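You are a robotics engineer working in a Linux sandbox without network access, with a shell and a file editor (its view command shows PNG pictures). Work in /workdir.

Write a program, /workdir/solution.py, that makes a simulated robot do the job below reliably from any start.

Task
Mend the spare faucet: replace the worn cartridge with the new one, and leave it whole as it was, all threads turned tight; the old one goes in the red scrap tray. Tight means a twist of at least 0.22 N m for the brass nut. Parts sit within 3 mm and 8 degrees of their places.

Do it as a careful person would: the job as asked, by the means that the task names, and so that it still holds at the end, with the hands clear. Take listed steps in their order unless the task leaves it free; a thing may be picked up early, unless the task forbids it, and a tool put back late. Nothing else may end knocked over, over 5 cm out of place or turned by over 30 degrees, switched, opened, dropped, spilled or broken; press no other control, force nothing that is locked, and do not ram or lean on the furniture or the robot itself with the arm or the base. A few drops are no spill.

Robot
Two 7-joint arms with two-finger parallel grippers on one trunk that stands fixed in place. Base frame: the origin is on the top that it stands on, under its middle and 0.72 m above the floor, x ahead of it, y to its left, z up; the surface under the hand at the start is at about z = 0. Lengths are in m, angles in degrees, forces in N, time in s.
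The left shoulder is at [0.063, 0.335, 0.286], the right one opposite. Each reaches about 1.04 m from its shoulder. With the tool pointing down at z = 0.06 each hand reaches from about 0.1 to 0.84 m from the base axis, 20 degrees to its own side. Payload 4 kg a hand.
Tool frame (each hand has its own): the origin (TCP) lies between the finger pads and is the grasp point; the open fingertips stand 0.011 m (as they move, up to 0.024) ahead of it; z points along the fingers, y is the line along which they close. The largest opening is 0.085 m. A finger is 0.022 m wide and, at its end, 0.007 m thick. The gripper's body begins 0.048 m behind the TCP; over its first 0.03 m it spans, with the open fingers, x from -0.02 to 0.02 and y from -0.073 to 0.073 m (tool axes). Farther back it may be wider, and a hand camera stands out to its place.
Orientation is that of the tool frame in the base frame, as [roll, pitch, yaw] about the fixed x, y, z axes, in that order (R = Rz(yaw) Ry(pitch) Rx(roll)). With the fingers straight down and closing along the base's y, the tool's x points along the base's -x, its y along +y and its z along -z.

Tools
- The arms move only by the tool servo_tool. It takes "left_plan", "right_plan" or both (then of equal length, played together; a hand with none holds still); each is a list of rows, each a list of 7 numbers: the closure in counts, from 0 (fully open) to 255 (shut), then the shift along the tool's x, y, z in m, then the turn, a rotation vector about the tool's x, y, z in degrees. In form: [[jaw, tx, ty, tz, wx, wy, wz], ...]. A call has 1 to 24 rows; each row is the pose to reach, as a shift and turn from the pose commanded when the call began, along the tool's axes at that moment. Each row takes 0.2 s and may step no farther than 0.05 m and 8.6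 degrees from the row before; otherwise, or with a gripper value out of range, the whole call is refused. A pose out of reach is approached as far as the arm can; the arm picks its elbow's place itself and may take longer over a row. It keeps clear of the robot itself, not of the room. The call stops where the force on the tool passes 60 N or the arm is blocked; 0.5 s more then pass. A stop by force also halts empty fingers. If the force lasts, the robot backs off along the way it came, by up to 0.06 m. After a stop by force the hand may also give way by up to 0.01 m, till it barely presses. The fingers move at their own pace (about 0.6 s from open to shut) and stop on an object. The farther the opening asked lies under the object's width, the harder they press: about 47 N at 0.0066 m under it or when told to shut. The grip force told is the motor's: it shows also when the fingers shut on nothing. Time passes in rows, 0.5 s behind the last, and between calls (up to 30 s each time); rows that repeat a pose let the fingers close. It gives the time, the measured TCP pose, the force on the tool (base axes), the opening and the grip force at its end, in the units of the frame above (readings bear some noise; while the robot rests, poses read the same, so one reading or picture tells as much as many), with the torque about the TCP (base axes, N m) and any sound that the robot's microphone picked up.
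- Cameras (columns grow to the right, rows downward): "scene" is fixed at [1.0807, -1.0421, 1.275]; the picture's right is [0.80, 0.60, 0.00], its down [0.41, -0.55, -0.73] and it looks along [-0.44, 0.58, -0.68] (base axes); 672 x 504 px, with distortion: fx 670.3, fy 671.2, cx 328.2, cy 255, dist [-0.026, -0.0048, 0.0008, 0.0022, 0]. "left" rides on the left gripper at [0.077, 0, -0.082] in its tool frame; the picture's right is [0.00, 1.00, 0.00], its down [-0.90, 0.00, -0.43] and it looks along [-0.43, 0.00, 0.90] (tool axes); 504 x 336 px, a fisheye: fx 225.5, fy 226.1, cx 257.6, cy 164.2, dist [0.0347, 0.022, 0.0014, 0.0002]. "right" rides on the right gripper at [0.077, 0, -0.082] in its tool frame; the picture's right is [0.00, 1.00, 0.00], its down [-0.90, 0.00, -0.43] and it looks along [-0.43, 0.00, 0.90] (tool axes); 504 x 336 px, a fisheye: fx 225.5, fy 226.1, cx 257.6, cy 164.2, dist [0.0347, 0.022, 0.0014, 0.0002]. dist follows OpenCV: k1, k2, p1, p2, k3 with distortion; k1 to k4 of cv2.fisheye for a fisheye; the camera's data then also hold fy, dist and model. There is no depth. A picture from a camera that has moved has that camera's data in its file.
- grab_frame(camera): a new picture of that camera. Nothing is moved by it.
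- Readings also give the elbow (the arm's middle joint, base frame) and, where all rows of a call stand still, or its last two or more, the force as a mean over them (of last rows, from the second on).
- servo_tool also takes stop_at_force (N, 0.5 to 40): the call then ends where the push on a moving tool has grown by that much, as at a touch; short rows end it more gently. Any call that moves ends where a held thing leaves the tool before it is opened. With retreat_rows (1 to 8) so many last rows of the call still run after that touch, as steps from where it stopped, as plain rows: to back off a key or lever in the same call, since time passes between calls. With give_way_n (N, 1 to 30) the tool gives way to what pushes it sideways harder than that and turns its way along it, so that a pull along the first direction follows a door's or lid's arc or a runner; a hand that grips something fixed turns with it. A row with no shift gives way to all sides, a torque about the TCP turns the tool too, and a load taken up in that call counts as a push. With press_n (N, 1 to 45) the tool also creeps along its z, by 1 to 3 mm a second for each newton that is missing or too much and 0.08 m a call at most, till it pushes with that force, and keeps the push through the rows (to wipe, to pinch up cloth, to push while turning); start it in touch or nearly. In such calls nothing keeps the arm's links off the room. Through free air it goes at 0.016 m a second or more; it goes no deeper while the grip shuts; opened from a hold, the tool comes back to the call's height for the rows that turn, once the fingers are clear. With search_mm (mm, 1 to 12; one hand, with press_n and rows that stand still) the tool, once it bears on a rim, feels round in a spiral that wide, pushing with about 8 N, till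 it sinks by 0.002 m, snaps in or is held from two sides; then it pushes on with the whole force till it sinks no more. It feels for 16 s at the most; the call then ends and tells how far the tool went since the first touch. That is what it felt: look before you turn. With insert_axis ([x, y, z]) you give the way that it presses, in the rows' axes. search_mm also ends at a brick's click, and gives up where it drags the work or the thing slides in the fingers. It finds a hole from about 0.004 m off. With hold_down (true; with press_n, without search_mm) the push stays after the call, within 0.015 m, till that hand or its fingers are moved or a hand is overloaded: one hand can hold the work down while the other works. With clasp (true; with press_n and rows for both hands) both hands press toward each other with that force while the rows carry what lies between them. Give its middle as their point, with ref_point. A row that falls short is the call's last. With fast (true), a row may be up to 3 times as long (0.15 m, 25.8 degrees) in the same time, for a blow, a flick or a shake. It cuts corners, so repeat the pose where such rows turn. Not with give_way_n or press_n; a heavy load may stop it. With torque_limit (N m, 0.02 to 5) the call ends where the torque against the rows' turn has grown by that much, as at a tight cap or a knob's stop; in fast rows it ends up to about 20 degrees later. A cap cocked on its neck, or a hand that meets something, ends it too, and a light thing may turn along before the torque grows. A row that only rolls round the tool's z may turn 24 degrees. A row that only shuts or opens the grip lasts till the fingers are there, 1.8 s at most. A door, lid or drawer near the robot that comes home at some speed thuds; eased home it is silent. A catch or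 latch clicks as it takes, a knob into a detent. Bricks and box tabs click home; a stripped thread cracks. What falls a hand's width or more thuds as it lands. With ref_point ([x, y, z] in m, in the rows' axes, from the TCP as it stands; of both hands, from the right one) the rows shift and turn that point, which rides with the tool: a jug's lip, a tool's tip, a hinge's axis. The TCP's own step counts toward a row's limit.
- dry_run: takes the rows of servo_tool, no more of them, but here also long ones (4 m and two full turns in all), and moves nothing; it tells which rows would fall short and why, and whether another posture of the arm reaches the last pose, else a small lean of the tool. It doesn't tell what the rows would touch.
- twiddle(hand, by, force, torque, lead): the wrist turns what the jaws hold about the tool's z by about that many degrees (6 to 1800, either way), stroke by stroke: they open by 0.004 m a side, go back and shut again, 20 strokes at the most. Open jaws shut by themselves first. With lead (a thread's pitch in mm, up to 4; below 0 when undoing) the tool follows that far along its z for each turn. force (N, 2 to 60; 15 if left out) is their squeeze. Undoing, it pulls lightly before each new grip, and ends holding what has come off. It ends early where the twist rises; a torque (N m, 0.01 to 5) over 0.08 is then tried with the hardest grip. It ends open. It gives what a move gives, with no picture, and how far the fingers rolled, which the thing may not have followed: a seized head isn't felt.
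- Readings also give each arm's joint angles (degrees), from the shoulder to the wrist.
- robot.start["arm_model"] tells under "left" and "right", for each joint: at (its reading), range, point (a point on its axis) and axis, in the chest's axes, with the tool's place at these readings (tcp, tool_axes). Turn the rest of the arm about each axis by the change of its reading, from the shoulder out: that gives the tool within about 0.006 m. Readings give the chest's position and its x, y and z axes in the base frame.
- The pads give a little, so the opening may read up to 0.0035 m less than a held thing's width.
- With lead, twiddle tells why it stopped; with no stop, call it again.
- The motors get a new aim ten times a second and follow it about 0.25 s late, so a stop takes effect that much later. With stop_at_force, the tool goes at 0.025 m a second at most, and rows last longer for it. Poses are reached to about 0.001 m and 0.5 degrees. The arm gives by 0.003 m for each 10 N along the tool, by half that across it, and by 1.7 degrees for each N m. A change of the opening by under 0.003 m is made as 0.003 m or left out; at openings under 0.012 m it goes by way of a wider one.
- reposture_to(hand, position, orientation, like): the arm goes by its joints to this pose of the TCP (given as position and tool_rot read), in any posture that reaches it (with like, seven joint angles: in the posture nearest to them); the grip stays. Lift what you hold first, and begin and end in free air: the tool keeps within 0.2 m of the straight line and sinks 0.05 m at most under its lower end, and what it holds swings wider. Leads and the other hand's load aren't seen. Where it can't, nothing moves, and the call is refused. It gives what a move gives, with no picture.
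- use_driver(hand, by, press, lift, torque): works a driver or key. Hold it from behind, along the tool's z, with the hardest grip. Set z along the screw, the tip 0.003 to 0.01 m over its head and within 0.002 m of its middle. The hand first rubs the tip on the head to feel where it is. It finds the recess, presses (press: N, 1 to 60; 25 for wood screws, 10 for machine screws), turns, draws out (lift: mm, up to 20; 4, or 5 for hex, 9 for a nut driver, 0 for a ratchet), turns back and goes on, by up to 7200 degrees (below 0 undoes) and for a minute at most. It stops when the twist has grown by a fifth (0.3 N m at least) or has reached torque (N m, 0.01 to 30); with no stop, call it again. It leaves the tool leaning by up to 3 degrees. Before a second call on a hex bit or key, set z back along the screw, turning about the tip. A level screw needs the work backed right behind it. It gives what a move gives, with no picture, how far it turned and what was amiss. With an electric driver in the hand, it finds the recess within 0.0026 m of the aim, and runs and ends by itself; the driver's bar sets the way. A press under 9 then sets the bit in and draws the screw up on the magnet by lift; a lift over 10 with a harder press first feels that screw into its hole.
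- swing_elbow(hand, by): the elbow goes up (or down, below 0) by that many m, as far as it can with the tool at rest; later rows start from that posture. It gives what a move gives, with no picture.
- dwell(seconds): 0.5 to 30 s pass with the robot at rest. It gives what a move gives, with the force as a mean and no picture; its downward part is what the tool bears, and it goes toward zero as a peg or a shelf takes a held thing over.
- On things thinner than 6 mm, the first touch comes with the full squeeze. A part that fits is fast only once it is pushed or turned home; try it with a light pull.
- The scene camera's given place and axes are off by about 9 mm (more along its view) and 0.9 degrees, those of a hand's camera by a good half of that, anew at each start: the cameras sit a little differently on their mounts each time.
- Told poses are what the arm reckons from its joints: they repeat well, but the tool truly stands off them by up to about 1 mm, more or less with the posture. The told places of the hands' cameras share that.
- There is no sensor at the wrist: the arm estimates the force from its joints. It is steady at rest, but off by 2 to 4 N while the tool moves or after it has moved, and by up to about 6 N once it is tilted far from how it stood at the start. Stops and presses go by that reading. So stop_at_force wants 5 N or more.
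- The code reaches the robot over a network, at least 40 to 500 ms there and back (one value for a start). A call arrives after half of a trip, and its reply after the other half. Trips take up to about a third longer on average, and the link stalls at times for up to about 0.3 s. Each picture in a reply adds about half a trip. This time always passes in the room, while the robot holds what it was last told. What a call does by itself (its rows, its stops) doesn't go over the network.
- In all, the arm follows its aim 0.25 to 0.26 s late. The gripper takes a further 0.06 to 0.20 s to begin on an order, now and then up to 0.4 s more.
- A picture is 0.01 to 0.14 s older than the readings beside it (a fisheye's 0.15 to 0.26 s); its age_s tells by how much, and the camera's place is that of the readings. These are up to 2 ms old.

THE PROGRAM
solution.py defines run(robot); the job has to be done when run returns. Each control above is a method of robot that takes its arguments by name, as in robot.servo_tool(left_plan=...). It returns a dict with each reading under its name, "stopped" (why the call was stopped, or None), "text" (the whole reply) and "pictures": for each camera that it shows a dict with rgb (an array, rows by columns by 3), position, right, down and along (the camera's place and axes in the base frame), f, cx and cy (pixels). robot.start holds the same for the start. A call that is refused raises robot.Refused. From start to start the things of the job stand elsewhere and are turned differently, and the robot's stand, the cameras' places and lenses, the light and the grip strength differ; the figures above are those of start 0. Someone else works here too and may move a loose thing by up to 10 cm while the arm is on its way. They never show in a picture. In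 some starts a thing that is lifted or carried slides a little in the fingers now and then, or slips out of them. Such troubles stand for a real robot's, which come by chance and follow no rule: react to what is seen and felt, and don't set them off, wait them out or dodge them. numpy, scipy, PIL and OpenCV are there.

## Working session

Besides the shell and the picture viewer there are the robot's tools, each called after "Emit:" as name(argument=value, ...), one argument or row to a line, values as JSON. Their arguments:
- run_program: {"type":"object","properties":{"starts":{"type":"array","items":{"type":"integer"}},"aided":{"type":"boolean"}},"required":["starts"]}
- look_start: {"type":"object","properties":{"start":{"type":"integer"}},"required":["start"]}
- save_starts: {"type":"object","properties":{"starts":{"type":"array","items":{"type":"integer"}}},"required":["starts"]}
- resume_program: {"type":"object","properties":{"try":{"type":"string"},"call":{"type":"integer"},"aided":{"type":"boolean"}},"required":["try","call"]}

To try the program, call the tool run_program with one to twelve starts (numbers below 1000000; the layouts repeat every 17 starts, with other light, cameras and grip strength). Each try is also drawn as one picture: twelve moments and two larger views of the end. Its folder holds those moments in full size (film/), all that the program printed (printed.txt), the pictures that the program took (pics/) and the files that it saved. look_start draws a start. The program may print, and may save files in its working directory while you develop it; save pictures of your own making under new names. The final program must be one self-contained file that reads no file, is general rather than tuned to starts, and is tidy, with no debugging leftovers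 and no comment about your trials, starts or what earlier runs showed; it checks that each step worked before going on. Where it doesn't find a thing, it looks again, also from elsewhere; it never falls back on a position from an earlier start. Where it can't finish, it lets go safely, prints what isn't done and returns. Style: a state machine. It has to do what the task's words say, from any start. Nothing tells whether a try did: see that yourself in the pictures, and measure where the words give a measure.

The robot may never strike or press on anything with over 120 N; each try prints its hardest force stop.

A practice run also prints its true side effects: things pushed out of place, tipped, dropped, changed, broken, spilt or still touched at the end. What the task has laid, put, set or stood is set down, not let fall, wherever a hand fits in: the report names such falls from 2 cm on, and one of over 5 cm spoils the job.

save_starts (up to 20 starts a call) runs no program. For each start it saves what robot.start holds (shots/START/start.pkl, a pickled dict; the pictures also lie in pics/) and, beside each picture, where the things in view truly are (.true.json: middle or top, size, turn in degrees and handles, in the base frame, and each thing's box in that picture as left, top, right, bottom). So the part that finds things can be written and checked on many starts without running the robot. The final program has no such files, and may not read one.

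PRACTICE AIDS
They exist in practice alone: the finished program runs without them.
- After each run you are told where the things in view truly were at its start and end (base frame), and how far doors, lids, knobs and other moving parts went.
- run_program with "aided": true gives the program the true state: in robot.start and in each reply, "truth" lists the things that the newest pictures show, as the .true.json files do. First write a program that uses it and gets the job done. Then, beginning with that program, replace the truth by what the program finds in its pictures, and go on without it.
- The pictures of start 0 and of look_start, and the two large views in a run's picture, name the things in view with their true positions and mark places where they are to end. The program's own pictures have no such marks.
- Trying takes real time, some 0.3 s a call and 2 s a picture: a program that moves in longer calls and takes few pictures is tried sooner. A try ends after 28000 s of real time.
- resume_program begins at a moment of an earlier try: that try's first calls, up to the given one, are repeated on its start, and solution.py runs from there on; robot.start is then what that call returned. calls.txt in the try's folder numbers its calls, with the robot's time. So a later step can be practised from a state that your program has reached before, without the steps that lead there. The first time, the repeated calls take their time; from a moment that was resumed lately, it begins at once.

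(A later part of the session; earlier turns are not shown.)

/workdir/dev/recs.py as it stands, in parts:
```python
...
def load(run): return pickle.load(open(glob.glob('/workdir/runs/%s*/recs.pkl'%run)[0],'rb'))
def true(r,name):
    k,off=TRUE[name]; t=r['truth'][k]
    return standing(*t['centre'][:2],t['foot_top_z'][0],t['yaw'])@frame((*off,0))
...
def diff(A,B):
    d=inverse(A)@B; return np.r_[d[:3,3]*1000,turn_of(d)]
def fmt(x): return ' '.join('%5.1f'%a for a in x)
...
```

Emit:
run_program(
  starts=[171,172,173,174,175,176,177,179],
  aided=true,
)

```text
start 171: the program ran to its end; ended at 1141 s after 465 calls; force stops 0; side effects: none; picture: runs/041_start171/film.png
truly, at the start (base frame, m): spare faucet body middle [0.253, -0.237, 0.066], turned -57.0 degrees; new cartridge middle [0.18, 0.22, 0.045], turned -94.0 degrees; chrome dome middle [0.287, -0.215, 0.143], turned -57.0 degrees; chrome handle middle [0.257, -0.234, 0.173], turned -57.0 degrees; fct scrap top [0.158, 0.052, 0.004], turned -23.0 degrees; faucet leaflet middle [0.549, -0.046, 0.133], turned -78.0 degrees
truly, at the end (base frame, m): spare faucet body middle [0.254, -0.236, 0.066], turned -57.0 degrees; chrome dome middle [0.288, -0.214, 0.143], turned -55.0 degrees; chrome handle middle [0.258, -0.233, 0.173], turned -57.0 degrees; worn cartridge middle [0.16, 0.06, 0.045], turned 156.0 degrees; fct scrap top [0.158, 0.052, 0.004], turned -23.0 degrees
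The faucet is mended.
t 1141 calls 465 cpu 21 worker right troubles 0

start 172: the program ran to its end; ended at 1434 s after 623 calls; force stops 0; side effects: fct new is still touched; picture: runs/041_start172/film.png
truly, at the start (base frame, m): spare faucet body middle [0.208, -0.155, 0.066], turned -86.0 degrees; new cartridge middle [0.171, 0.217, 0.045], turned -104.0 degrees; chrome dome middle [0.248, -0.153, 0.143], turned -86.0 degrees; chrome handle middle [0.212, -0.155, 0.173], turned -86.0 degrees; fct scrap top [0.136, 0.059, 0.004], turned -85.0 degrees; faucet leaflet middle [0.494, 0.084, 0.133], turned -105.0 degrees
truly, at the end (base frame, m): spare faucet body middle [0.24, -0.154, 0.066], turned -92.0 degrees; new cartridge middle [0.427, -0.518, 0.437], turned -57.0 degrees; brass nut middle [0.45, -0.34, 0.011], turned 111.0 degrees; chrome dome middle [0.34, -0.31, 0.011], turned -126.0 degrees; chrome handle middle [0.418, -0.205, 0.017], turned -116.0 degrees; worn cartridge middle [0.135, 0.059, 0.045], turned 150.0 degrees; fct scrap top [0.136, 0.059, 0.004], turned -85.0 degrees
truly, parts that move: screwdriver bit turns from 0 (shut) to 360 (open) degrees: 0 at the start, 0 to 0 on the way, 0 at the end
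push_in: the new cartridge does not go in
push_in: the new cartridge does not go in
fetch: the right arm was stopped: stopped in row 9 (right hand): the held thing left the tool; the commanded pose is now the measured one
hand_over: the jaws are 0.0 mm apart, not 24.0 mm
hand_over: the jaws are 0.0 mm apart, not 24.0 mm
hand_over: the jaws are 0.0 mm apart, not 24.0 mm
deliver: no grasp brings the new cartridge to its place
hand_over: the jaws are 0.0 mm apart, not 24.0 mm
hand_over: the jaws are 0.0 mm apart, not 24.0 mm
hand_over: the jaws are 0.0 mm apart, not 24.0 mm
hand_over: the jaws are 0.0 mm apart, not 24.0 mm
hand_over: the jaws are 0.0 mm apart, not 24.0 mm
the jaws are 0.0 mm apart, not 24.0 mm
there is no place to set the new cartridge down
Not done: fit the new cartridge, fit the nut, fit the dome, fit the handle
t 1434 calls 620 cpu 57 worker right troubles 12

start 173: the program ran to its end; ended at 1078 s after 489 calls; force stops 0; side effects: none; picture: runs/041_start173/film.png
truly, at the start (base frame, m): spare faucet body middle [0.631, -0.067, 0.066], turned -27.0 degrees; new cartridge middle [0.226, -0.117, 0.045], turned -6.0 degrees; chrome dome middle [0.649, -0.031, 0.143], turned -27.0 degrees; chrome handle middle [0.633, -0.063, 0.173], turned -27.0 degrees; fct scrap top [0.408, -0.14, 0.004], turned 99.0 degrees; faucet leaflet middle [0.461, 0.246, 0.133], turned 5.0 degrees; red scrap tray middle [0.408, -0.14, 0.018], turned 99.0 degrees; white spares tray middle [0.224, -0.117, 0.006], turned -6.0 degrees
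truly, at the end (base frame, m): spare faucet body middle [0.632, -0.068, 0.066], turned -28.0 degrees; new cartridge middle [0.652, -0.033, 0.129], turned -27.0 degrees; chrome dome middle [0.65, -0.032, 0.143], turned -24.0 degrees; chrome handle middle [0.634, -0.064, 0.173], turned -28.0 degrees; worn cartridge middle [0.41, -0.146, 0.045], turned -137.0 degrees; fct scrap top [0.408, -0.14, 0.004], turned 99.0 degrees
truly, parts that move: first nail slides from 0 (shut) to 17 (open) mm: 0 at the start, 0 to 0 on the way, 0 at the end
The faucet is mended.
t 1078 calls 489 cpu 21 worker right troubles 0

start 174: the program ran to its end; ended at 1380 s after 509 calls; force stops 0; side effects: none; picture: runs/041_start174/film.png
truly, at the start (base frame, m): spare faucet body middle [0.249, 0.138, 0.066], turned -107.0 degrees; new cartridge middle [0.735, 0.121, 0.045], turned -159.0 degrees; chrome dome middle [0.288, 0.126, 0.143], turned -107.0 degrees; chrome handle middle [0.254, 0.137, 0.173], turned -107.0 degrees; fct scrap top [0.471, 0.165, 0.004], turned -90.0 degrees; faucet leaflet middle [0.441, -0.201, 0.133], turned 170.0 degrees; red scrap tray middle [0.471, 0.165, 0.018], turned -90.0 degrees
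truly, at the end (base frame, m): spare faucet body middle [0.25, 0.139, 0.066], turned -107.0 degrees; chrome dome middle [0.289, 0.128, 0.143], turned -107.0 degrees; chrome handle middle [0.255, 0.138, 0.173], turned -106.0 degrees; worn cartridge middle [0.47, 0.159, 0.045], turned 90.0 degrees; fct scrap top [0.471, 0.165, 0.004], turned -90.0 degrees; pine drawer box middle [0.27, -0.77, 0.179], turned 180.0 degrees
truly, parts that move: first nail slides from 0 (shut) to 17 (open) mm: 0 at the start, 0 to 0 on the way, 0 at the end; second nail slides from 0 (shut) to 17 (open) mm: 0 at the start, 0 to 0 on the way, 0 at the end
fetch: the handle is not where it was
The faucet is mended.
t 1380 calls 509 cpu 84 worker left troubles 1

start 175: the program ran to its end; ended at 1245 s after 556 calls; force stops 0; side effects: none; picture: runs/041_start175/film.png
truly, at the start (base frame, m): spare faucet body middle [0.692, -0.097, 0.066], turned 35.0 degrees; new cartridge middle [0.232, -0.127, 0.045], turned -3.0 degrees; chrome dome middle [0.669, -0.064, 0.143], turned 35.0 degrees; chrome handle middle [0.689, -0.093, 0.173], turned 35.0 degrees; fct scrap top [0.411, -0.035, 0.004], turned 170.0 degrees; faucet leaflet middle [0.489, 0.236, 0.133], turned -1.0 degrees; red scrap tray middle [0.411, -0.035, 0.018], turned 170.0 degrees; white spares tray middle [0.23, -0.127, 0.006], turned -3.0 degrees
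truly, at the end (base frame, m): spare faucet body middle [0.695, -0.1, 0.066], turned 35.0 degrees; new cartridge middle [0.673, -0.066, 0.129], turned 35.0 degrees; chrome dome middle [0.672, -0.067, 0.143], turned 35.0 degrees; chrome handle middle [0.692, -0.096, 0.173], turned 35.0 degrees; worn cartridge middle [0.411, -0.042, 0.045], turned -68.0 degrees; fct scrap top [0.411, -0.035, 0.004], turned 170.0 degrees
pull_off: the faucet is not in its place
The faucet is mended.
t 1245 calls 556 cpu 24 worker right troubles 1

start 176: the program ran to its end; ended at 1030 s after 451 calls; force stops 0; side effects: none; picture: runs/041_start176/film.png
truly, at the start (base frame, m): spare faucet body middle [0.227, -0.124, 0.066], turned -137.0 degrees; new cartridge middle [0.189, 0.321, 0.045], turned -78.0 degrees; chrome dome middle [0.254, -0.153, 0.143], turned -137.0 degrees; chrome handle middle [0.23, -0.127, 0.173], turned -137.0 degrees; fct scrap top [0.155, 0.144, 0.004], turned -36.0 degrees; faucet leaflet middle [0.547, -0.01, 0.133], turned -76.0 degrees
truly, at the end (base frame, m): spare faucet body middle [0.227, -0.124, 0.066], turned -137.0 degrees; new cartridge middle [0.253, -0.154, 0.129], turned -138.0 degrees; chrome dome middle [0.254, -0.153, 0.143], turned -140.0 degrees; chrome handle middle [0.231, -0.126, 0.173], turned -140.0 degrees; worn cartridge middle [0.15, 0.15, 0.045], turned 151.0 degrees; fct scrap top [0.155, 0.144, 0.004], turned -36.0 degrees
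The faucet is mended.
t 1030 calls 451 cpu 20 worker right troubles 0

start 177: the program ran to its end; ended at 1284 s after 522 calls; force stops 0; side effects: none; picture: runs/041_start177/film.png
truly, at the start (base frame, m): spare faucet body middle [0.334, 0.098, 0.066], turned 166.0 degrees; new cartridge middle [0.752, 0.124, 0.045], turned 159.0 degrees; chrome dome middle [0.325, 0.059, 0.143], turned 166.0 degrees; chrome handle middle [0.333, 0.094, 0.173], turned 166.0 degrees; fct scrap top [0.552, 0.144, 0.004], turned -33.0 degrees; faucet leaflet middle [0.552, -0.198, 0.133], turned 176.0 degrees; red scrap tray middle [0.552, 0.144, 0.018], turned -33.0 degrees
truly, at the end (base frame, m): spare faucet body middle [0.334, 0.099, 0.066], turned 166.0 degrees; chrome dome middle [0.325, 0.06, 0.143], turned 164.0 degrees; chrome handle middle [0.333, 0.095, 0.173], turned 167.0 degrees; worn cartridge middle [0.561, 0.141, 0.045], turned 180.0 degrees; fct scrap top [0.552, 0.144, 0.004], turned -33.0 degrees; pine drawer box middle [0.27, -0.77, 0.179], turned 180.0 degrees
truly, parts that move: first nail slides from 0 (shut) to 17 (open) mm: 0 at the start, 0 to 0 on the way, 0 at the end; second nail slides from 0 (shut) to 17 (open) mm: 0 at the start, 0 to 0 on the way, 0 at the end
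fetch: the handle is not in its place
The faucet is mended.
t 1284 calls 522 cpu 72 worker left troubles 1

start 179: the program ran to its end; ended at 1465 s after 536 calls; force stops 0; side effects: none; picture: runs/041_start179/film.png
truly, at the start (base frame, m): spare faucet body middle [0.266, -0.196, 0.066], turned -67.0 degrees; new cartridge middle [0.186, 0.199, 0.045], turned -120.0 degrees; chrome dome middle [0.303, -0.18, 0.143], turned -67.0 degrees; chrome handle middle [0.27, -0.194, 0.173], turned -67.0 degrees; fct scrap top [0.186, 0.023, 0.004], turned -161.0 degrees; faucet leaflet middle [0.566, -0.052, 0.133], turned -96.0 degrees
truly, at the end (base frame, m): spare faucet body middle [0.266, -0.195, 0.066], turned -67.0 degrees; new cartridge middle [0.304, -0.181, 0.129], turned -66.0 degrees; chrome dome middle [0.303, -0.18, 0.143], turned -69.0 degrees; chrome handle middle [0.271, -0.194, 0.173], turned -67.0 degrees; worn cartridge middle [0.181, 0.031, 0.045], turned 23.0 degrees; fct scrap top [0.186, 0.023, 0.004], turned -161.0 degrees
fetch: the jaws are 0.0 mm apart, not 40.5 mm
fetch: the nut is not where it was
The faucet is mended.
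t 1465 calls 536 cpu 43 worker right troubles 2
```

```bash
cd /workdir; awk '/LOOK_AGAIN/{f=1} f' runs/041_start172/log.txt | sed 's/\.0\([],]\)/\1/g' | cut -c1-165 | sed -n '6,110p'
```

```text
 544.8   locate faucet 4 err[0.1 0.6 0.0|-0.4] at [0.248, -0.152, 0] tilt 0 sc 0.74 0.74 rec 35 cpu 1
 544.8 FETCH n 252 cpu 11
 559.5      #253 repos r  [0.2186, 0.161, 0.1203] az -57.4 F [0, -0, 0] Mz 0.17 w 0.0852  
 564.8      #255 repos r  [0.2404, 0.2578, 0.1204] az 32.7 F [0, -1, 0] Mz 0.07 w 0.0852  
 570.0      #257 repos r  [0.1817, 0.2201, 0.2699] az 122.7 F [1, -0, 0] Mz -0.04 w 0.0852  
 575.2      #259 repos r  [0.1223, 0.1825, 0.2202] az -147.7 F [0, 0, 1] Mz 0.11 w 0.0852  
 576.7      #260 repos r  [0.1222, 0.1817, 0.1195] az -147.2 F [0, 0, 1] Mz 0.12 w 0.0852  
 576.7   locate new cartridge 4 err[-0.6 0.1 1.1|-1.1] at [0.172, 0.219, 0.005] tilt 0 sc 0.57 0.57 0.08 rec 39 cpu 1
 580.3      #262 repos r  [0.1225, 0.1817, 0.2698] az -147.2 F [0, -0, -0] Mz 0.03 w 0.0852  
 591.9      #263 repos r  [0.1735, 0.2181, 0.2703] az -14.8 F [0, -0, 0] Mz 0.14 w 0.0852  
 593.5      #264 repos r  [0.1738, 0.2177, 0.161] az -15.0 F [-0, 0, 2] Mz 0.43 w 0.0852  
 593.5   confirm new cartridge True err[-0.6 0.1 1.1|-1.1] ag 0.46 rec 39
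 595.4      #266 servo r  [0.1735, 0.2176, 0.1614] az -15.0 F [-0, 0, 1] Mz 0.41 w 0.0344  
 597.2      #267 servo r  [0.1736, 0.2181, 0.1316] az -15.0 F [-0, 0, 3] Mz 0.26 w 0.0344  
 600.6      #268 servo r {'stop_at_force': 10} [0.1733, 0.2183, 0.0916] az -15.0 F [1, -1, 1] Mz 0.25 w 0.0344  
 602.0      #269 servo r  [0.1732, 0.2182, 0.0917] az -15.0 F [1, -1, 1] Mz 0.24 w 0.01  
 604.3      #270 servo r  [0.1739, 0.2182, 0.1621] az -15.0 F [1, -1, -1] Mz 0.07 w 0.01  
 604.3 DELIVER n 270 cpu 13
 607.8      #271 repos r  [0.2507, -0.1521, 0.2385] az 3.6 F [-0, 0, 2] Mz 0.07 w 0.01  
 607.8   confirm faucet True err[0.1 0.6 0.0|-0.4] ag 0.73 rec 40
 607.8   sits_well new cartridge True err[-0.3 0.8 1.0|-0.3] ag 0.70 0.67 0.62 0.52 lean 10 az 90 rec 41
 607.8 PUSH_IN n 273 cpu 14
 609.6      #274 servo r  [0.2502, -0.1526, 0.2309] az 3.8 F [0, 0, 2] Mz 0.16 w 0.01  
 612.5      #275 servo r {'stop_at_force': 8} [0.2507, -0.1524, 0.2048] az 3.8 F [1, 0, 2] Mz 0.19 w 0.01  STOP in row 12 (right hand): the force on the tool changed
 615.0      #276 servo r {'press_n': 15} [0.2508, -0.1523, 0.2046] az 3.8 F [-0, -2, 14] Mz 0.19 w 0.01  
 617.6      #277 servo r {'press_n': 22} [0.2509, -0.1521, 0.1985] az 3.8 F [-2, -2, 20] Mz 0.22 w 0.01  
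 620.2      #278 servo r {'press_n': 28} [0.2509, -0.1523, 0.188] az 3.8 F [-2, -2, 21] Mz 0.16 w 0.01  
 621.4      #279 servo r  [0.2509, -0.1523, 0.1879] az 3.8 F [-0, -2, 7] Mz 0.19 w 0.01  
 622.1      #280 servo r  [0.2509, -0.1524, 0.1879] az 3.8 F [2, 1, 1] Mz 0.16 w 0.01  
 624.5      #281 servo r  [0.25, -0.1524, 0.2394] az 3.9 F [1, -1, -18] Mz 0.06 w 0.01  
 624.5   sits_well new cartridge True err[-0.3 -2.8 2.8|-0.2] TILT6 ag 0.26 0.23 0.23 0.22 lean 10 az 90 rec 42
 626.0      #283 servo r  [0.2507, -0.1535, 0.2305] az 6.2 F [0, 0, -18] Mz 0.11 w 0.01  
 628.3      #284 servo r {'stop_at_force': 8} [0.2518, -0.1534, 0.2142] az 6.2 F [1, -0, -15] Mz 0.02 w 0.01  STOP in row 8 (right hand): the force on the tool chang
 630.9      #285 servo r {'press_n': 15} [0.256, -0.1526, 0.2096] az 6.0 F [7, -3, -4] Mz 0.16 w 0.01  
 633.4      #286 servo r {'press_n': 22} [0.2569, -0.1511, 0.1979] az 6.1 F [9, -1, 1] Mz 0.22 w 0.01  
 636.0      #287 servo r {'press_n': 28} [0.2609, -0.1507, 0.1947] az 6.0 F [15, -2, 9] Mz 0.19 w 0.01  
 636.8      #288 servo r  [0.2597, -0.1508, 0.1956] az 6.0 F [14, -2, 5] Mz -0.02 w 0.01  
 637.5      #289 servo r  [0.2552, -0.151, 0.1934] az 6.3 F [7, 0, -2] Mz 0.01 w 0.01  
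 639.5      #290 servo r  [0.2515, -0.1526, 0.2377] az 6.4 F [1, -0, -1] Mz 0.09 w 0.01  
 639.5   sits_well new cartridge False err[-0.4 -4.2 3.2|0.4] TILT8 ag 0.24 0.23 0.25 0.50 lean 10 az 90 rec 43
 639.5   TROUBLE the new cartridge does not go in
 639.5 RECOVER n 291 cpu 14
 642.3      #293 servo r  [0.2512, -0.1529, 0.2372] az 6.4 F [1, -0, -1] Mz 0.08 w 0.01  
 642.3 LOOK_AGAIN n 293 cpu 14
 648.5      #294 repos r  [0.2484, -0.1521, 0.2499] az -91.5 F [1, -0, -1] Mz -0.02 w 0.01  
 653.9      #296 repos r  [0.2484, -0.1519, 0.2496] az -1.7 F [0, -1, 1] Mz 0.08 w 0.01  
 659.3      #298 repos r  [0.2486, -0.1521, 0.2504] az 88.4 F [1, 0, -0] Mz 0.25 w 0.01  
 664.8      #300 repos r  [0.2488, -0.1524, 0.2499] az 178.4 F [1, -0, -0] Mz 0.21 w 0.01  
 664.8   locate faucet 4 err[-0.6 1.3 0.0|-0.1] at [0.279, -0.15, 0] tilt 0 sc 0.72 0.72 rec 48 cpu 1
 679.8      #302 repos r  [0.2785, -0.1502, 0.2496] az -95.5 F [1, -0, 1] Mz 0.17 w 0.01  
 685.2      #304 repos r  [0.2787, -0.15, 0.2496] az -5.5 F [0, -1, -1] Mz 0.04 w 0.01  
 690.7      #306 repos r  [0.2789, -0.1506, 0.2495] az 84.5 F [0, 0, -0] Mz 0.06 w 0.01  
 696.1      #308 repos r  [0.2794, -0.1504, 0.2495] az 174.2 F [0, -0, -0] Mz 0.16 w 0.01  
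 696.1   locate faucet 4 err[-0.7 1.1 0.0|-0.1] at [0.279, -0.15, 0] tilt 0 sc 0.73 0.73 rec 52 cpu 1
 696.1 DELIVER n 309 cpu 15
 696.1 PARK n 309 cpu 15
 699.3      #310 repos r  [0.2882, 0.0294, 0.22] az -167.6 F [1, -0, -1] Mz 0.02 w 0.01  
 700.7      #311 repos r  [0.2884, 0.0293, 0.1565] az -167.6 F [-0, -0, 0] Mz 0.21 w 0.01  
 702.0      #312 servo r  [0.2879, 0.0294, 0.1314] az -167.6 F [1, 1, 0] Mz 0.31 w 0.01  
 705.8      #313 servo r {'stop_at_force': 6} [0.2874, 0.0303, 0.0909] az -167.6 F [2, -0, 2] Mz 0.32 w 0.01  STOP in row 16 (right hand): the force on the tool chan
 707.2      #314 servo r  [0.2874, 0.0303, 0.0909] az -167.7 F [2, -0, 2] Mz 0.31 w 0.034  
 709.6      #315 servo r  [0.2876, 0.0296, 0.1564] az -167.7 F [0, -0, 0] Mz -0.05 w 0.034  
 711.0      #316 servo r  [0.2876, 0.0296, 0.1562] az -167.7 F [-0, -0, 0] Mz -0.05 w 0.0852  
 711.0   confirm new cartridge True err[-0.9 -8.8 0.0|0.3] ag 0.23 rec 52
 711.0 FETCH n 317 cpu 16
 724.2      #318 repos r  [0.3051, -0.037, 0.1198] az -77.3 F [1, -1, 0] Mz 0.13 w 0.0852  
 729.6      #320 repos r  [0.3586, 0.0463, 0.1202] az 12.3 F [0, -1, 0] Mz 0.19 w 0.0852  
 734.4      #322 repos r  [0.2749, 0.0994, 0.12] az 102.5 F [2, -1, -0] Mz 0.11 w 0.0852  
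 739.8      #324 repos r  [0.2218, 0.0157, 0.1203] az -167.5 F [0, 1, 1] Mz 0.13 w 0.0852  
 739.8   locate new cartridge 4 err[0.3 -0.6 0.5|-4.4] at [0.282, 0.029, 0] tilt 0 sc 0.65 0.64 0.10 rec 57 cpu 1
 746.3      #326 repos r  [0.2816, 0.0293, 0.1553] az 97.4 F [0, -1, 0] Mz 0.2 w 0.0852  
 746.3   confirm new cartridge True err[0.3 -0.6 0.5|-4.4] ag 0.52 rec 57
 748.0      #328 servo r  [0.2815, 0.0295, 0.1553] az 97.5 F [0, -1, 0] Mz 0.19 w 0.0344  
 749.8      #329 servo r  [0.2817, 0.0296, 0.1256] az 97.5 F [0, -0, 1] Mz 0.34 w 0.0344  
 753.2      #330 servo r {'stop_at_force': 10} [0.2814, 0.029, 0.0851] az 97.5 F [0, 1, 1] Mz 0.26 w 0.0344  
 754.6      #331 servo r  [0.2817, 0.0295, 0.0851] az 97.5 F [0, -0, 1] Mz 0.22 w 0.01  
 757.2      #332 servo r  [0.2819, 0.0296, 0.1559] az 97.4 F [1, 0, -1] Mz -0.07 w 0.01  
 757.2 DELIVER n 332 cpu 17
 766.2      #333 repos r  [0.2787, -0.1501, 0.237] az -83.9 F [1, 1, -0] Mz 0.09 w 0.01  
 766.2   confirm faucet True err[-0.7 1.1 0.0|-0.1] ag 0.74 rec 58
 766.2   sits_well new cartridge True err[-0.1 1.0 0.0|-0.9] ag 0.65 0.44 0.32 0.28 lean 0 az 0 rec 59
 766.2 PUSH_IN n 335 cpu 17
 767.9      #336 servo r  [0.2783, -0.1501, 0.229] az -84.4 F [2, 0, 0] Mz 0.18 w 0.01  
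 770.8      #337 servo r {'stop_at_force': 8} [0.2792, -0.15, 0.2027] az -84.4 F [1, -1, 2] Mz 0.31 w 0.01  STOP in row 11 (right hand): the force on the tool change
 773.4      #338 servo r {'press_n': 15} [0.2794, -0.15, 0.2026] az -84.3 F [-1, -2, 14] Mz 0.35 w 0.01  
 776.0      #339 servo r {'press_n': 22} [0.2795, -0.15, 0.1963] az -84.4 F [-2, -2, 21] Mz 0.29 w 0.01  
 778.5      #340 servo r {'press_n': 28} [0.2797, -0.15, 0.1844] az -84.4 F [-2, -1, 22] Mz 0.25 w 0.01  
 779.7      #341 servo r  [0.2797, -0.15, 0.1844] az -84.4 F [-1, -0, 6] Mz 0.26 w 0.01  
 780.5      #342 servo r  [0.2797, -0.15, 0.1844] az -84.4 F [2, 2, 1] Mz 0.25 w 0.01  
 782.8      #343 servo r  [0.2787, -0.1501, 0.2368] az -84.4 F [0, -1, -18] Mz 0.24 w 0.01  
 782.8   sits_well new cartridge True err[-0.3 0.3 0.8|-0.4] ag 0.34 0.17 0.23 0.21 lean 0 az 0 rec 60
 784.5      #345 servo r  [0.2796, -0.151, 0.2288] az -80.9 F [0, 0, -17] Mz 0.17 w 0.01  
 785.9      #346 servo r  [0.2791, -0.1508, 0.2286] az -81.1 F [0, -1, -18] Mz 0.09 w 0.01  
 789.1      #347 servo r {'stop_at_force': 8} [0.2798, -0.1508, 0.1989] az -81.0 F [1, 1, -16] Mz 0.05 w 0.01  STOP in row 13 (right hand): the force on the tool cha
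 791.7      #348 servo r {'press_n': 15} [0.2835, -0.1497, 0.1919] az -81.0 F [6, 1, -6] Mz 0.21 w 0.01  
 794.3      #349 servo r {'press_n': 22} [0.2848, -0.1486, 0.1887] az -81.0 F [6, 2, 5] Mz 0.22 w 0.01  
 796.9      #350 servo r {'press_n': 28} [0.2847, -0.1486, 0.1887] az -81.0 F [7, -1, 10] Mz 0.23 w 0.01  
 797.8      #351 servo r  [0.2847, -0.1486, 0.1887] az -81.0 F [7, 2, 2] Mz 0.17 w 0.01  
 800.0      #352 servo r  [0.2791, -0.1514, 0.2284] az -81.0 F [1, 1, -19] Mz 0.01 w 0.01  
 800.0   sits_well new cartridge True err[0.4 -0.1 0.4|0] ag 0.41 0.27 0.27 0.27 lean 0 az 0 rec 61
 801.8      #354 servo r  [0.2794, -0.1479, 0.2285] az -87.3 F [1, 0, -19] Mz 0.0 w 0.01  
 803.1      #355 servo r  [0.2787, -0.1492, 0.2296] az -86.7 F [1, 0, -18] Mz 0.04 w 0.01  
 804.5      #356 servo r  [0.2781, -0.149, 0.2293] az -87.1 F [2, 0, -18] Mz 0.07 w 0.01  
 805.9      #357 servo r  [0.2791, -0.1482, 0.2287] az -87.0 F [2, 0, -18] Mz 0.07 w 0.01  
 808.4      #358 servo r {'stop_at_force': 8} [0.2798, -0.1493, 0.21] az -87.0 F [2, 0, -15] Mz 0.02 w 0.01  STOP in row 9 (right hand): the force on the tool change
```

View /workdir/runs/041_start172/film.png

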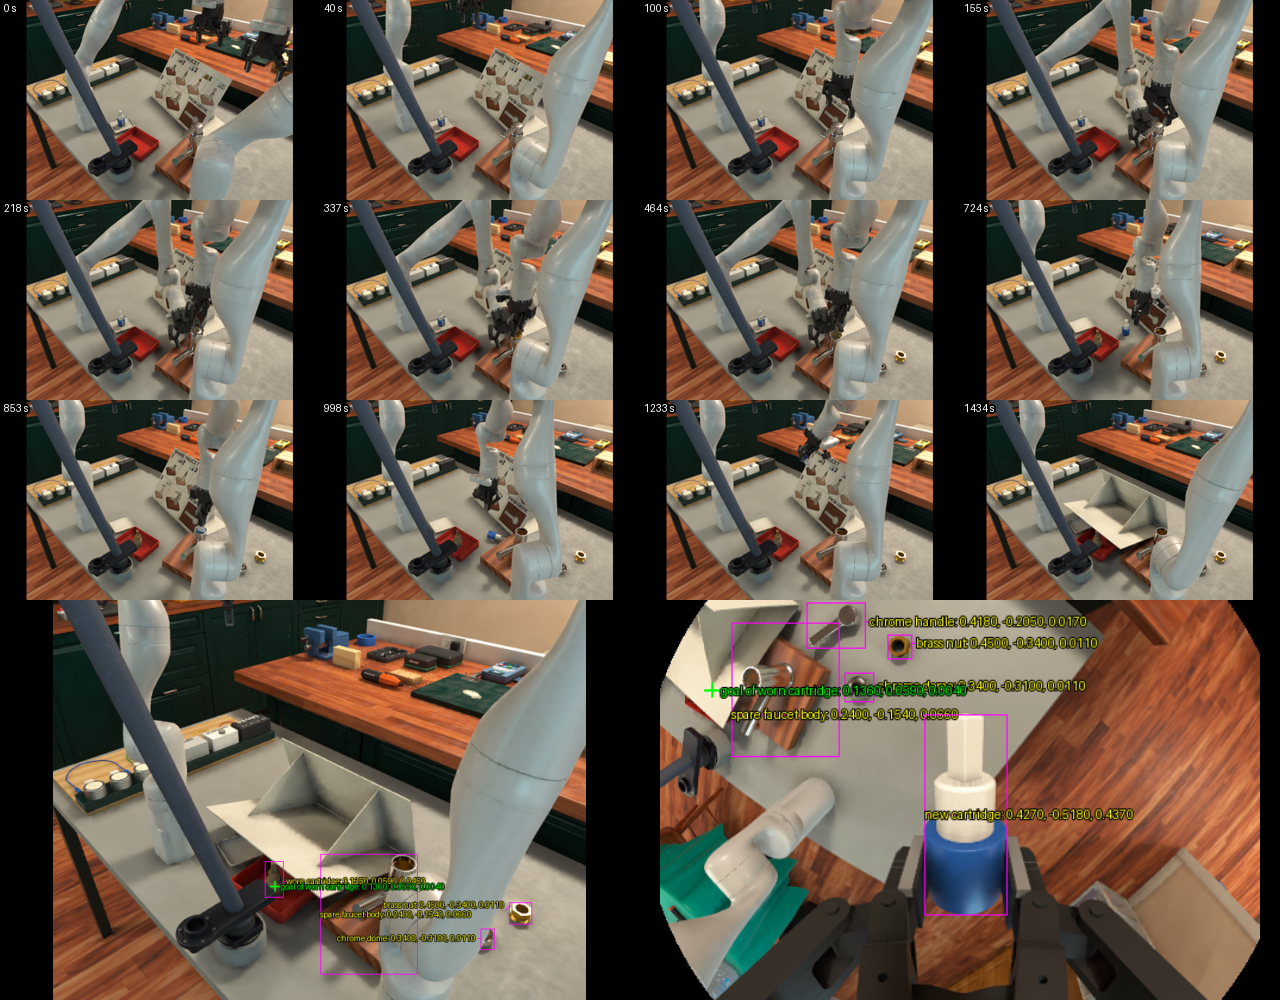

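```bash
cd /workdir && awk '/LOOK_AGAIN/{f=1} f' runs/041_start172/log.txt | sed 's/\.0\([],]\)/\1/g' | cut -c1-150 | sed -n '111,400p' | awk '/TROUBLE the right/{f=1} f' | head -64
```

```text
 994.9   TROUBLE the right arm was stopped: stopped in row 9 (right hand): the held thing left the tool; the commanded pose is now the measured one
 994.9 RECOVER n 452 cpu 21
 997.5      #454 servo r  [0.2866, 0.0288, 0.1562] az -168.4 F [0, 0, -1] Mz -0.03 w 0.0  
 998.9      #455 servo r  [0.2866, 0.0288, 0.1562] az -168.4 F [0, 0, -1] Mz -0.02 w 0.034  
1001.3      #456 servo r  [0.2866, 0.0285, 0.225] az -168.4 F [1, -1, -1] Mz -0.02 w 0.034  
1001.3 LOOK_AGAIN n 456 cpu 21
1002.8      #457 servo r  [0.2865, 0.0286, 0.2249] az -168.4 F [1, -1, -1] Mz -0.01 w 0.0852  
1016.7      #458 repos r  [0.3034, -0.0393, 0.1206] az -77.2 F [1, 0, -0] Mz 0.11 w 0.0852  
1022.0      #460 repos r  [0.3563, 0.0443, 0.1202] az 12.6 F [-0, -1, 0] Mz 0.17 w 0.0852  
1026.8      #462 repos r  [0.2725, 0.0968, 0.1198] az 102.6 F [1, -1, -0] Mz 0.03 w 0.0852  
1032.2      #464 repos r  [0.2189, 0.0133, 0.1201] az -167.6 F [1, 0, 0] Mz 0.07 w 0.0852  
1032.2   locate new cartridge 4 err[-1.0 -3.0 29.1|90.7] TILT90 at [0.288, -0.03, 0.02] tilt 90 sc 0.13 0.53 0.03 rec 83 cpu 1
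1032.2 FETCH n 465 cpu 22
1046.8      #466 repos r  [0.2935, -0.0595, 0.12] az -77.8 F [1, -1, -0] Mz -0.01 w 0.0852  
1052.1      #468 repos r  [0.3471, 0.0235, 0.1198] az 12.3 F [-0, 0, -1] Mz 0.09 w 0.0852  
1056.8      #470 repos r  [0.2636, 0.0774, 0.1204] az 102.3 F [1, -1, -0] Mz 0.13 w 0.0852  
1062.2      #472 repos r  [0.2097, -0.0057, 0.1201] az -167.7 F [1, 0, -0] Mz 0.09 w 0.0852  
1062.2   locate new cartridge 4 err[-0.9 -3.0 28.9|90.3] TILT90 at [0.288, -0.03, 0.02] tilt 90 sc 0.51 0.51 0.16 rec 87 cpu 1
1076.7      #474 repos r  [0.2824, -0.0141, 0.0997] az -70.6 F [0, -1, -0] Mz 0.03 w 0.0852  
1076.7   confirm new cartridge True err[-0.9 -3.0 28.9|90.3] TILT90 ag 0.42 rec 87
1078.1      #476 servo r  [0.2825, -0.0141, 0.0998] az -70.6 F [0, -1, -0] Mz 0.03 w 0.0592  
1080.0      #477 servo r  [0.2826, -0.015, 0.0695] az -70.6 F [1, -1, 1] Mz 0.12 w 0.0592  
1083.4      #478 servo r {'stop_at_force': 10} [0.2826, -0.0152, 0.0292] az -70.6 F [1, -0, 1] Mz 0.09 w 0.0592  
1084.8      #479 servo r  [0.2828, -0.0144, 0.0301] az -71.0 F [1, 0, -0] Mz 0.02 w 0.0592  
1086.7      #480 servo r  [0.2826, -0.0145, 0.0301] az -71.0 F [1, 1, -0] Mz 0.0 w 0.0348  
1089.0      #481 servo r  [0.2827, -0.0146, 0.1002] az -71.0 F [1, 0, -2] Mz 0.06 w 0.0344  
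1089.0 DELIVER n 481 cpu 23
1089.0 HAND_OVER n 481 cpu 23
1094.2      #482 repos r  [0.2825, -0.0144, 0.2202] az -71.0 F [1, -1, -1] Mz 0.04 w 0.0344  
1094.2   REFUSED [0.406 0.166 0.22 ] [-110.   10.  -88.] [ 83.  45.  -0. 102.  89.  67. 116.] from [  56.   16.    2.  104.   -1.   60. -125.] repostu
1097.2      #483 servo r  [0.3214, -0.0408, 0.1961] az -6.3 F [0, 1, -1] Mz 0.06 w 0.0344  
1100.2      #484 servo r  [0.3664, -0.0367, 0.1914] az 56.9 F [1, 1, -1] Mz -0.13 w 0.0344  
1103.2      #485 servo r  [0.4052, 0.0027, 0.2004] az 114.1 F [1, 1, -2] Mz -0.17 w 0.0344  
1106.2      #486 servo r  [0.4229, 0.0722, 0.2127] az -149.2 F [0, 1, -1] Mz -0.07 w 0.0344  
1109.1      #487 servo r  [0.4065, 0.1657, 0.2188] az -87.7 F [0, -1, -2] Mz 0.11 w 0.0344  
1110.9      #488 repos r  [0.406, 0.1662, 0.161] az -87.7 F [-0, 0, -1] Mz 0.22 w 0.0344  
1112.3      #489 servo l  [0.4064, 0.5298, 0.4557] az -35.0 F [-2, -2, -0] Mz -0.17 w 0.0484  
1122.4      #490 repos l  [0.4107, 0.2776, 0.1764] az -174.1 F [1, -0, -0] Mz -0.32 w 0.0484  
1125.3      #491 servo l {'stop_at_force': 12} [0.4128, 0.2181, 0.1666] az -174.2 F [2, 1, 1] Mz -0.41 w 0.0484  
1126.7      #492 servo l  [0.4129, 0.2183, 0.1665] az -174.2 F [2, 1, 1] Mz -0.41 w 0.0  
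1128.1      #493 servo l  [0.4129, 0.2183, 0.1665] az -174.2 F [2, 1, 1] Mz -0.41 w 0.0484  
1131.1      #494 servo l  [0.4102, 0.2778, 0.1764] az -174.1 F [1, -2, 1] Mz -0.36 w 0.0484  
1131.1   TROUBLE the jaws are 0.0 mm apart, not 24.0 mm
1131.1 RECOVER n 494 cpu 26
1133.6      #496 servo r  [0.4061, 0.1662, 0.1613] az -87.7 F [0, 0, -1] Mz 0.19 w 0.0344  
1134.8      #497 servo l  [0.4102, 0.2774, 0.1763] az -174.2 F [1, -1, 1] Mz -0.38 w 0.0724  
1137.0      #498 servo l  [0.4103, 0.2776, 0.2251] az -174.2 F [2, -1, -1] Mz -0.45 w 0.0724  
1139.3      #499 servo r  [0.4056, 0.1659, 0.2257] az -87.7 F [1, -0, -2] Mz 0.06 w 0.0344  
1139.3 DELIVER n 499 cpu 26
1140.7      #500 servo l  [0.4102, 0.2777, 0.2249] az -174.2 F [2, -1, -1] Mz -0.45 w 0.0852  
1151.1      #501 repos l  [0.4062, 0.5295, 0.4558] az -34.9 F [-1, -1, -1] Mz 0.1 w 0.0852  
1151.1 HAND_OVER n 501 cpu 26
1151.1   REFUSED [0.289 0.091 0.173] [ 160.   14. -118.] [  47.   27.   -0.  105.  -34.   46. -139.] from [ 82.  44.  -1. 102.  89.  68. 117.] repostu
1157.5      #502 servo r  [0.4127, 0.0506, 0.17] az -161.0 F [1, 2, -2] Mz -0.04 w 0.0344  
1160.7      #503 servo r  [0.3657, -0.0162, 0.1267] az 105.0 F [1, 0, -2] Mz -0.13 w 0.0344  
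1163.9      #504 servo r  [0.3069, -0.019, 0.1099] az 35.0 F [2, 0, -1] Mz 0.05 w 0.0344  
1167.1      #505 servo r  [0.2736, 0.0263, 0.1242] az -39.9 F [1, -2, -1] Mz -0.09 w 0.0344  
1170.2      #506 servo r  [0.2894, 0.0908, 0.1725] az -117.5 F [0, -1, -1] Mz 0.19 w 0.0344  
1171.6      #507 servo l  [0.4063, 0.5295, 0.4557] az -34.9 F [-1, -1, -1] Mz 0.12 w 0.0484  
1174.7      #508 repos l  [0.3378, 0.1906, 0.1913] az -22.1 F [2, -1, 2] Mz -0.65 w 0.0484  
1177.7      #509 servo l {'stop_at_force': 12} [0.3105, 0.1396, 0.1766] az -22.2 F [2, 1, 2] Mz -0.45 w 0.0484  
1179.0      #510 servo l  [0.3103, 0.1393, 0.1766] az -22.2 F [2, 1, 1] Mz -0.46 w 0.0  
1180.6      #511 servo l  [0.3103, 0.1393, 0.1766] az -22.2 F [2, 1, 2] Mz -0.46 w 0.0484  
1183.6      #512 servo l  [0.3384, 0.1913, 0.1914] az -22.1 F [-0, -2, -0] Mz -0.39 w 0.0484  
```

```bash
cd /workdir && grep -E '^ *[0-9.]+ [A-Z]|TROUBLE|thud|STOP.*(blocked|left the)|REFUSED' runs/041_start172/log.txt | awk '$1>800' | cut -c1-130 | grep -v RECOVER; ls runs/041_start172 runs/041_start172/film
```

```text
 918.9   TROUBLE the new cartridge does not go in
 921.7 LOOK_AGAIN n 422 cpu 18
 939.3 DELIVER n 430 cpu 19
 939.3 PARK n 430 cpu 19
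 952.3 FETCH n 437 cpu 19
 994.9      #452 servo r  [0.2865, 0.0288, 0.1562] az -168.4 F [0.0, 0.0, -1.0] Mz -0.04 w 0.0  STOP in row 9 (right hand): the he
 994.9   TROUBLE the right arm was stopped: stopped in row 9 (right hand): the held thing left the tool; the commanded pose is now
1001.3 LOOK_AGAIN n 456 cpu 21
1032.2 FETCH n 465 cpu 22
1089.0 DELIVER n 481 cpu 23
1089.0 HAND_OVER n 481 cpu 23
1094.2   REFUSED [0.406 0.166 0.22 ] [-110.   10.  -88.] [ 83.  45.  -0. 102.  89.  67. 116.] from [  56.   16.    2.  104.   -1. 
1131.1   TROUBLE the jaws are 0.0 mm apart, not 24.0 mm
1139.3 DELIVER n 499 cpu 26
1151.1 HAND_OVER n 501 cpu 26
1151.1   REFUSED [0.289 0.091 0.173] [ 160.   14. -118.] [  47.   27.   -0.  105.  -34.   46. -139.] from [ 82.  44.  -1. 102.  89
1183.6   TROUBLE the jaws are 0.0 mm apart, not 24.0 mm
1191.7 DELIVER n 517 cpu 30
1195.9 HAND_OVER n 519 cpu 30
1215.8   TROUBLE the jaws are 0.0 mm apart, not 24.0 mm
1220.1 DELIVER n 529 cpu 34
1224.8   TROUBLE no grasp brings the new cartridge to its place
1227.3 DELIVER n 533 cpu 34
1227.3 HAND_OVER n 533 cpu 34
1251.2   TROUBLE the jaws are 0.0 mm apart, not 24.0 mm
1256.6 DELIVER n 545 cpu 37
1261.2 HAND_OVER n 547 cpu 37
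1281.5   TROUBLE the jaws are 0.0 mm apart, not 24.0 mm
1285.9 DELIVER n 557 cpu 41
1290.8 HAND_OVER n 559 cpu 41
1315.5   TROUBLE the jaws are 0.0 mm apart, not 24.0 mm
1319.8 DELIVER n 572 cpu 44
1324.8 HAND_OVER n 574 cpu 44
1351.1   TROUBLE the jaws are 0.0 mm apart, not 24.0 mm
1355.5 DELIVER n 588 cpu 48
1360.1 HAND_OVER n 590 cpu 48
1378.8   TROUBLE the jaws are 0.0 mm apart, not 24.0 mm
1378.8 GIVE_UP n 597 cpu 52
1386.5 HAND_OVER n 602 cpu 52
1415.3   TROUBLE the jaws are 0.0 mm apart, not 24.0 mm
1415.3 PARK n 613 cpu 56
1419.3   TROUBLE there is no place to set the new cartridge down
1419.3   REFUSED [ 0.407 -0.53   0.456] [180.   0.  35.] [-30.  13.  -0.  64.  -0. 103.  65.] from [ 13.  69.  -2.  40. -61.  74. 
runs/041_start172:
calls.txt
film
film.png
log.txt
pics
printed.txt
recs.pkl
solution.py
states.pkl

runs/041_start172/film:
00_0s.png
01_40s.png
02_100s.png
03_155s.png
04_218s.png
05_337s.png
06_464s.png
07_724s.png
08_853s.png
09_998s.png
10_1233s.png
11_1434s.png
```

```bash
cd /workdir && awk '$1>1190' runs/041_start172/log.txt | grep -E 'repos|REFUSED|HAND_O' | sed 's/\.0\([],]\)/\1/g' | cut -c1-140 | tail -48; python3 - <<'E'
import sys; sys.path.insert(0,'/workdir/dev')
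from recs import *
R=load('041_start172'); r=R[-1]
print(fmt(diff(true(R[0],'leaflet'),r['things']['leaflet'])), np.round(r['things']['leaflet'][:3,3],3))
print([ (x['n'],x['truth']['faucet leaflet']['centre'],x['truth']['faucet leaflet'].get('tilt')) for x in (R[0],R[-1])])
E
```

```text
1195.9      #519 repos l  [0.4064, 0.5303, 0.4554] az -34.9 F [-1, -0, -0] Mz -0.01 w 0.0852  
1195.9 HAND_OVER n 519 cpu 30
1202.0      #520 repos r  [0.3874, 0.1441, 0.1928] az -93.1 F [0, -0, -0] Mz 0.16 w 0.0344  
1206.7      #522 repos l  [0.3925, 0.242, 0.2485] az -49.4 F [1, 1, 2] Mz -0.26 w 0.0484  
1224.8      #531 repos l  [0.4064, 0.5302, 0.4554] az -35.1 F [-2, 0, 1] Mz 0.12 w 0.0852  
1227.3 HAND_OVER n 533 cpu 34
1232.6      #534 repos r  [0.3874, 0.1448, 0.3204] az -93.1 F [-0, -1, -1] Mz -0.03 w 0.0344  
1235.5      #535 repos r  [0.7035, 0.0139, 0.3208] az -94.1 F [-0, 1, -1] Mz -0.01 w 0.0344  
1237.7      #536 repos r  [0.703, 0.0141, 0.1726] az -94.3 F [1, 1, -0] Mz 0.27 w 0.0344  
1242.5      #538 repos l  [0.7128, 0.1008, 0.243] az -121.3 F [1, -0, 2] Mz -0.31 w 0.0484  
1261.2      #547 repos l  [0.4062, 0.5304, 0.4562] az -35.0 F [0, -0, -0] Mz 0.04 w 0.0852  
1261.2 HAND_OVER n 547 cpu 37
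1267.5      #548 repos r  [0.6481, -0.0344, 0.1891] az -103.6 F [0, -0, 0] Mz 0.19 w 0.0344  
1272.7      #550 repos l  [0.6698, 0.0643, 0.2382] az -22.0 F [-0, 0, 1] Mz -0.12 w 0.0484  
1290.8      #559 repos l  [0.4058, 0.5307, 0.456] az -34.9 F [-0, -0, 0] Mz 0.01 w 0.0852  
1290.8 HAND_OVER n 559 cpu 41
1297.4      #560 repos r  [0.6394, -0.0326, 0.1989] az -100.3 F [-0, 0, 0] Mz 0.29 w 0.0344  
1302.4      #562 repos l  [0.6459, 0.0173, 0.2994] az -27.6 F [-0, 1, 2] Mz 0.07 w 0.0484  
1324.8      #574 repos l  [0.4059, 0.5298, 0.4563] az -34.9 F [0, -1, -0] Mz 0.11 w 0.0852  
1324.8 HAND_OVER n 574 cpu 44
1330.0      #575 repos r  [0.64, -0.0335, 0.3202] az -100.2 F [1, -1, -1] Mz 0.19 w 0.0344  
1332.5      #576 repos r  [0.4681, 0.0037, 0.3207] az -116.1 F [2, -1, 0] Mz 0.18 w 0.0344  
1334.5      #577 repos r  [0.2952, 0.0402, 0.32] az -116.2 F [0, -2, 0] Mz 0.1 w 0.0344  
1336.4      #578 repos r  [0.2948, 0.0403, 0.1963] az -116.2 F [0, 0, 2] Mz 0.23 w 0.0344  
1341.0      #580 repos l  [0.3313, 0.1265, 0.2579] az -2.3 F [0, 2, 1] Mz -0.16 w 0.0484  
1360.1      #590 repos l  [0.4059, 0.5301, 0.456] az -35.0 F [-0, 0, 1] Mz 0.0 w 0.0852  
1360.1 HAND_OVER n 590 cpu 48
1366.2      #591 repos r  [0.2942, 0.1975, 0.1625] az -116.8 F [-0, -1, -0] Mz 0.1 w 0.0344  
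1370.0      #593 repos l  [0.3372, 0.2913, 0.2065] az -29.8 F [3, 1, 0] Mz -0.56 w 0.0484  
1386.5 HAND_OVER n 602 cpu 52
1390.4      #604 repos l  [0.4066, 0.5302, 0.4564] az -34.9 F [-1, -1, 0] Mz -0.01 w 0.0852  
1395.7      #605 repos r  [0.294, 0.1971, 0.3204] az -117.0 F [1, -1, -0] Mz 0.0 w 0.0344  
1399.4      #606 repos r  [0.6992, 0.0962, 0.3196] az -90.2 F [-0, -2, -0] Mz 0.17 w 0.0344  
1401.1      #607 repos r  [0.6988, 0.0962, 0.1785] az -89.9 F [-0, -0, 2] Mz 0.17 w 0.0344  
1405.6      #609 repos l  [0.6976, 0.1618, 0.2699] az -83.2 F [-1, 1, 3] Mz -0.04 w 0.0484  
1419.3      #615 repos l  [0.4057, 0.5302, 0.4561] az -35.0 F [-1, -0, 2] Mz 0.11 w 0.0852  
1419.3   REFUSED [ 0.407 -0.53   0.456] [180.   0.  35.] [-30.  13.  -0.  64.  -0. 103.  65.] from [ 13.  69.  -2.  40. -61.  74. -80.] repo
  4.9  -2.8   0.0   0.0   0.0   3.0 [0.49 0.08 0.  ]
[(1, [0.494, 0.084, 0.133], 0), (475, [0.494, 0.084, 0.133], 0)]
```

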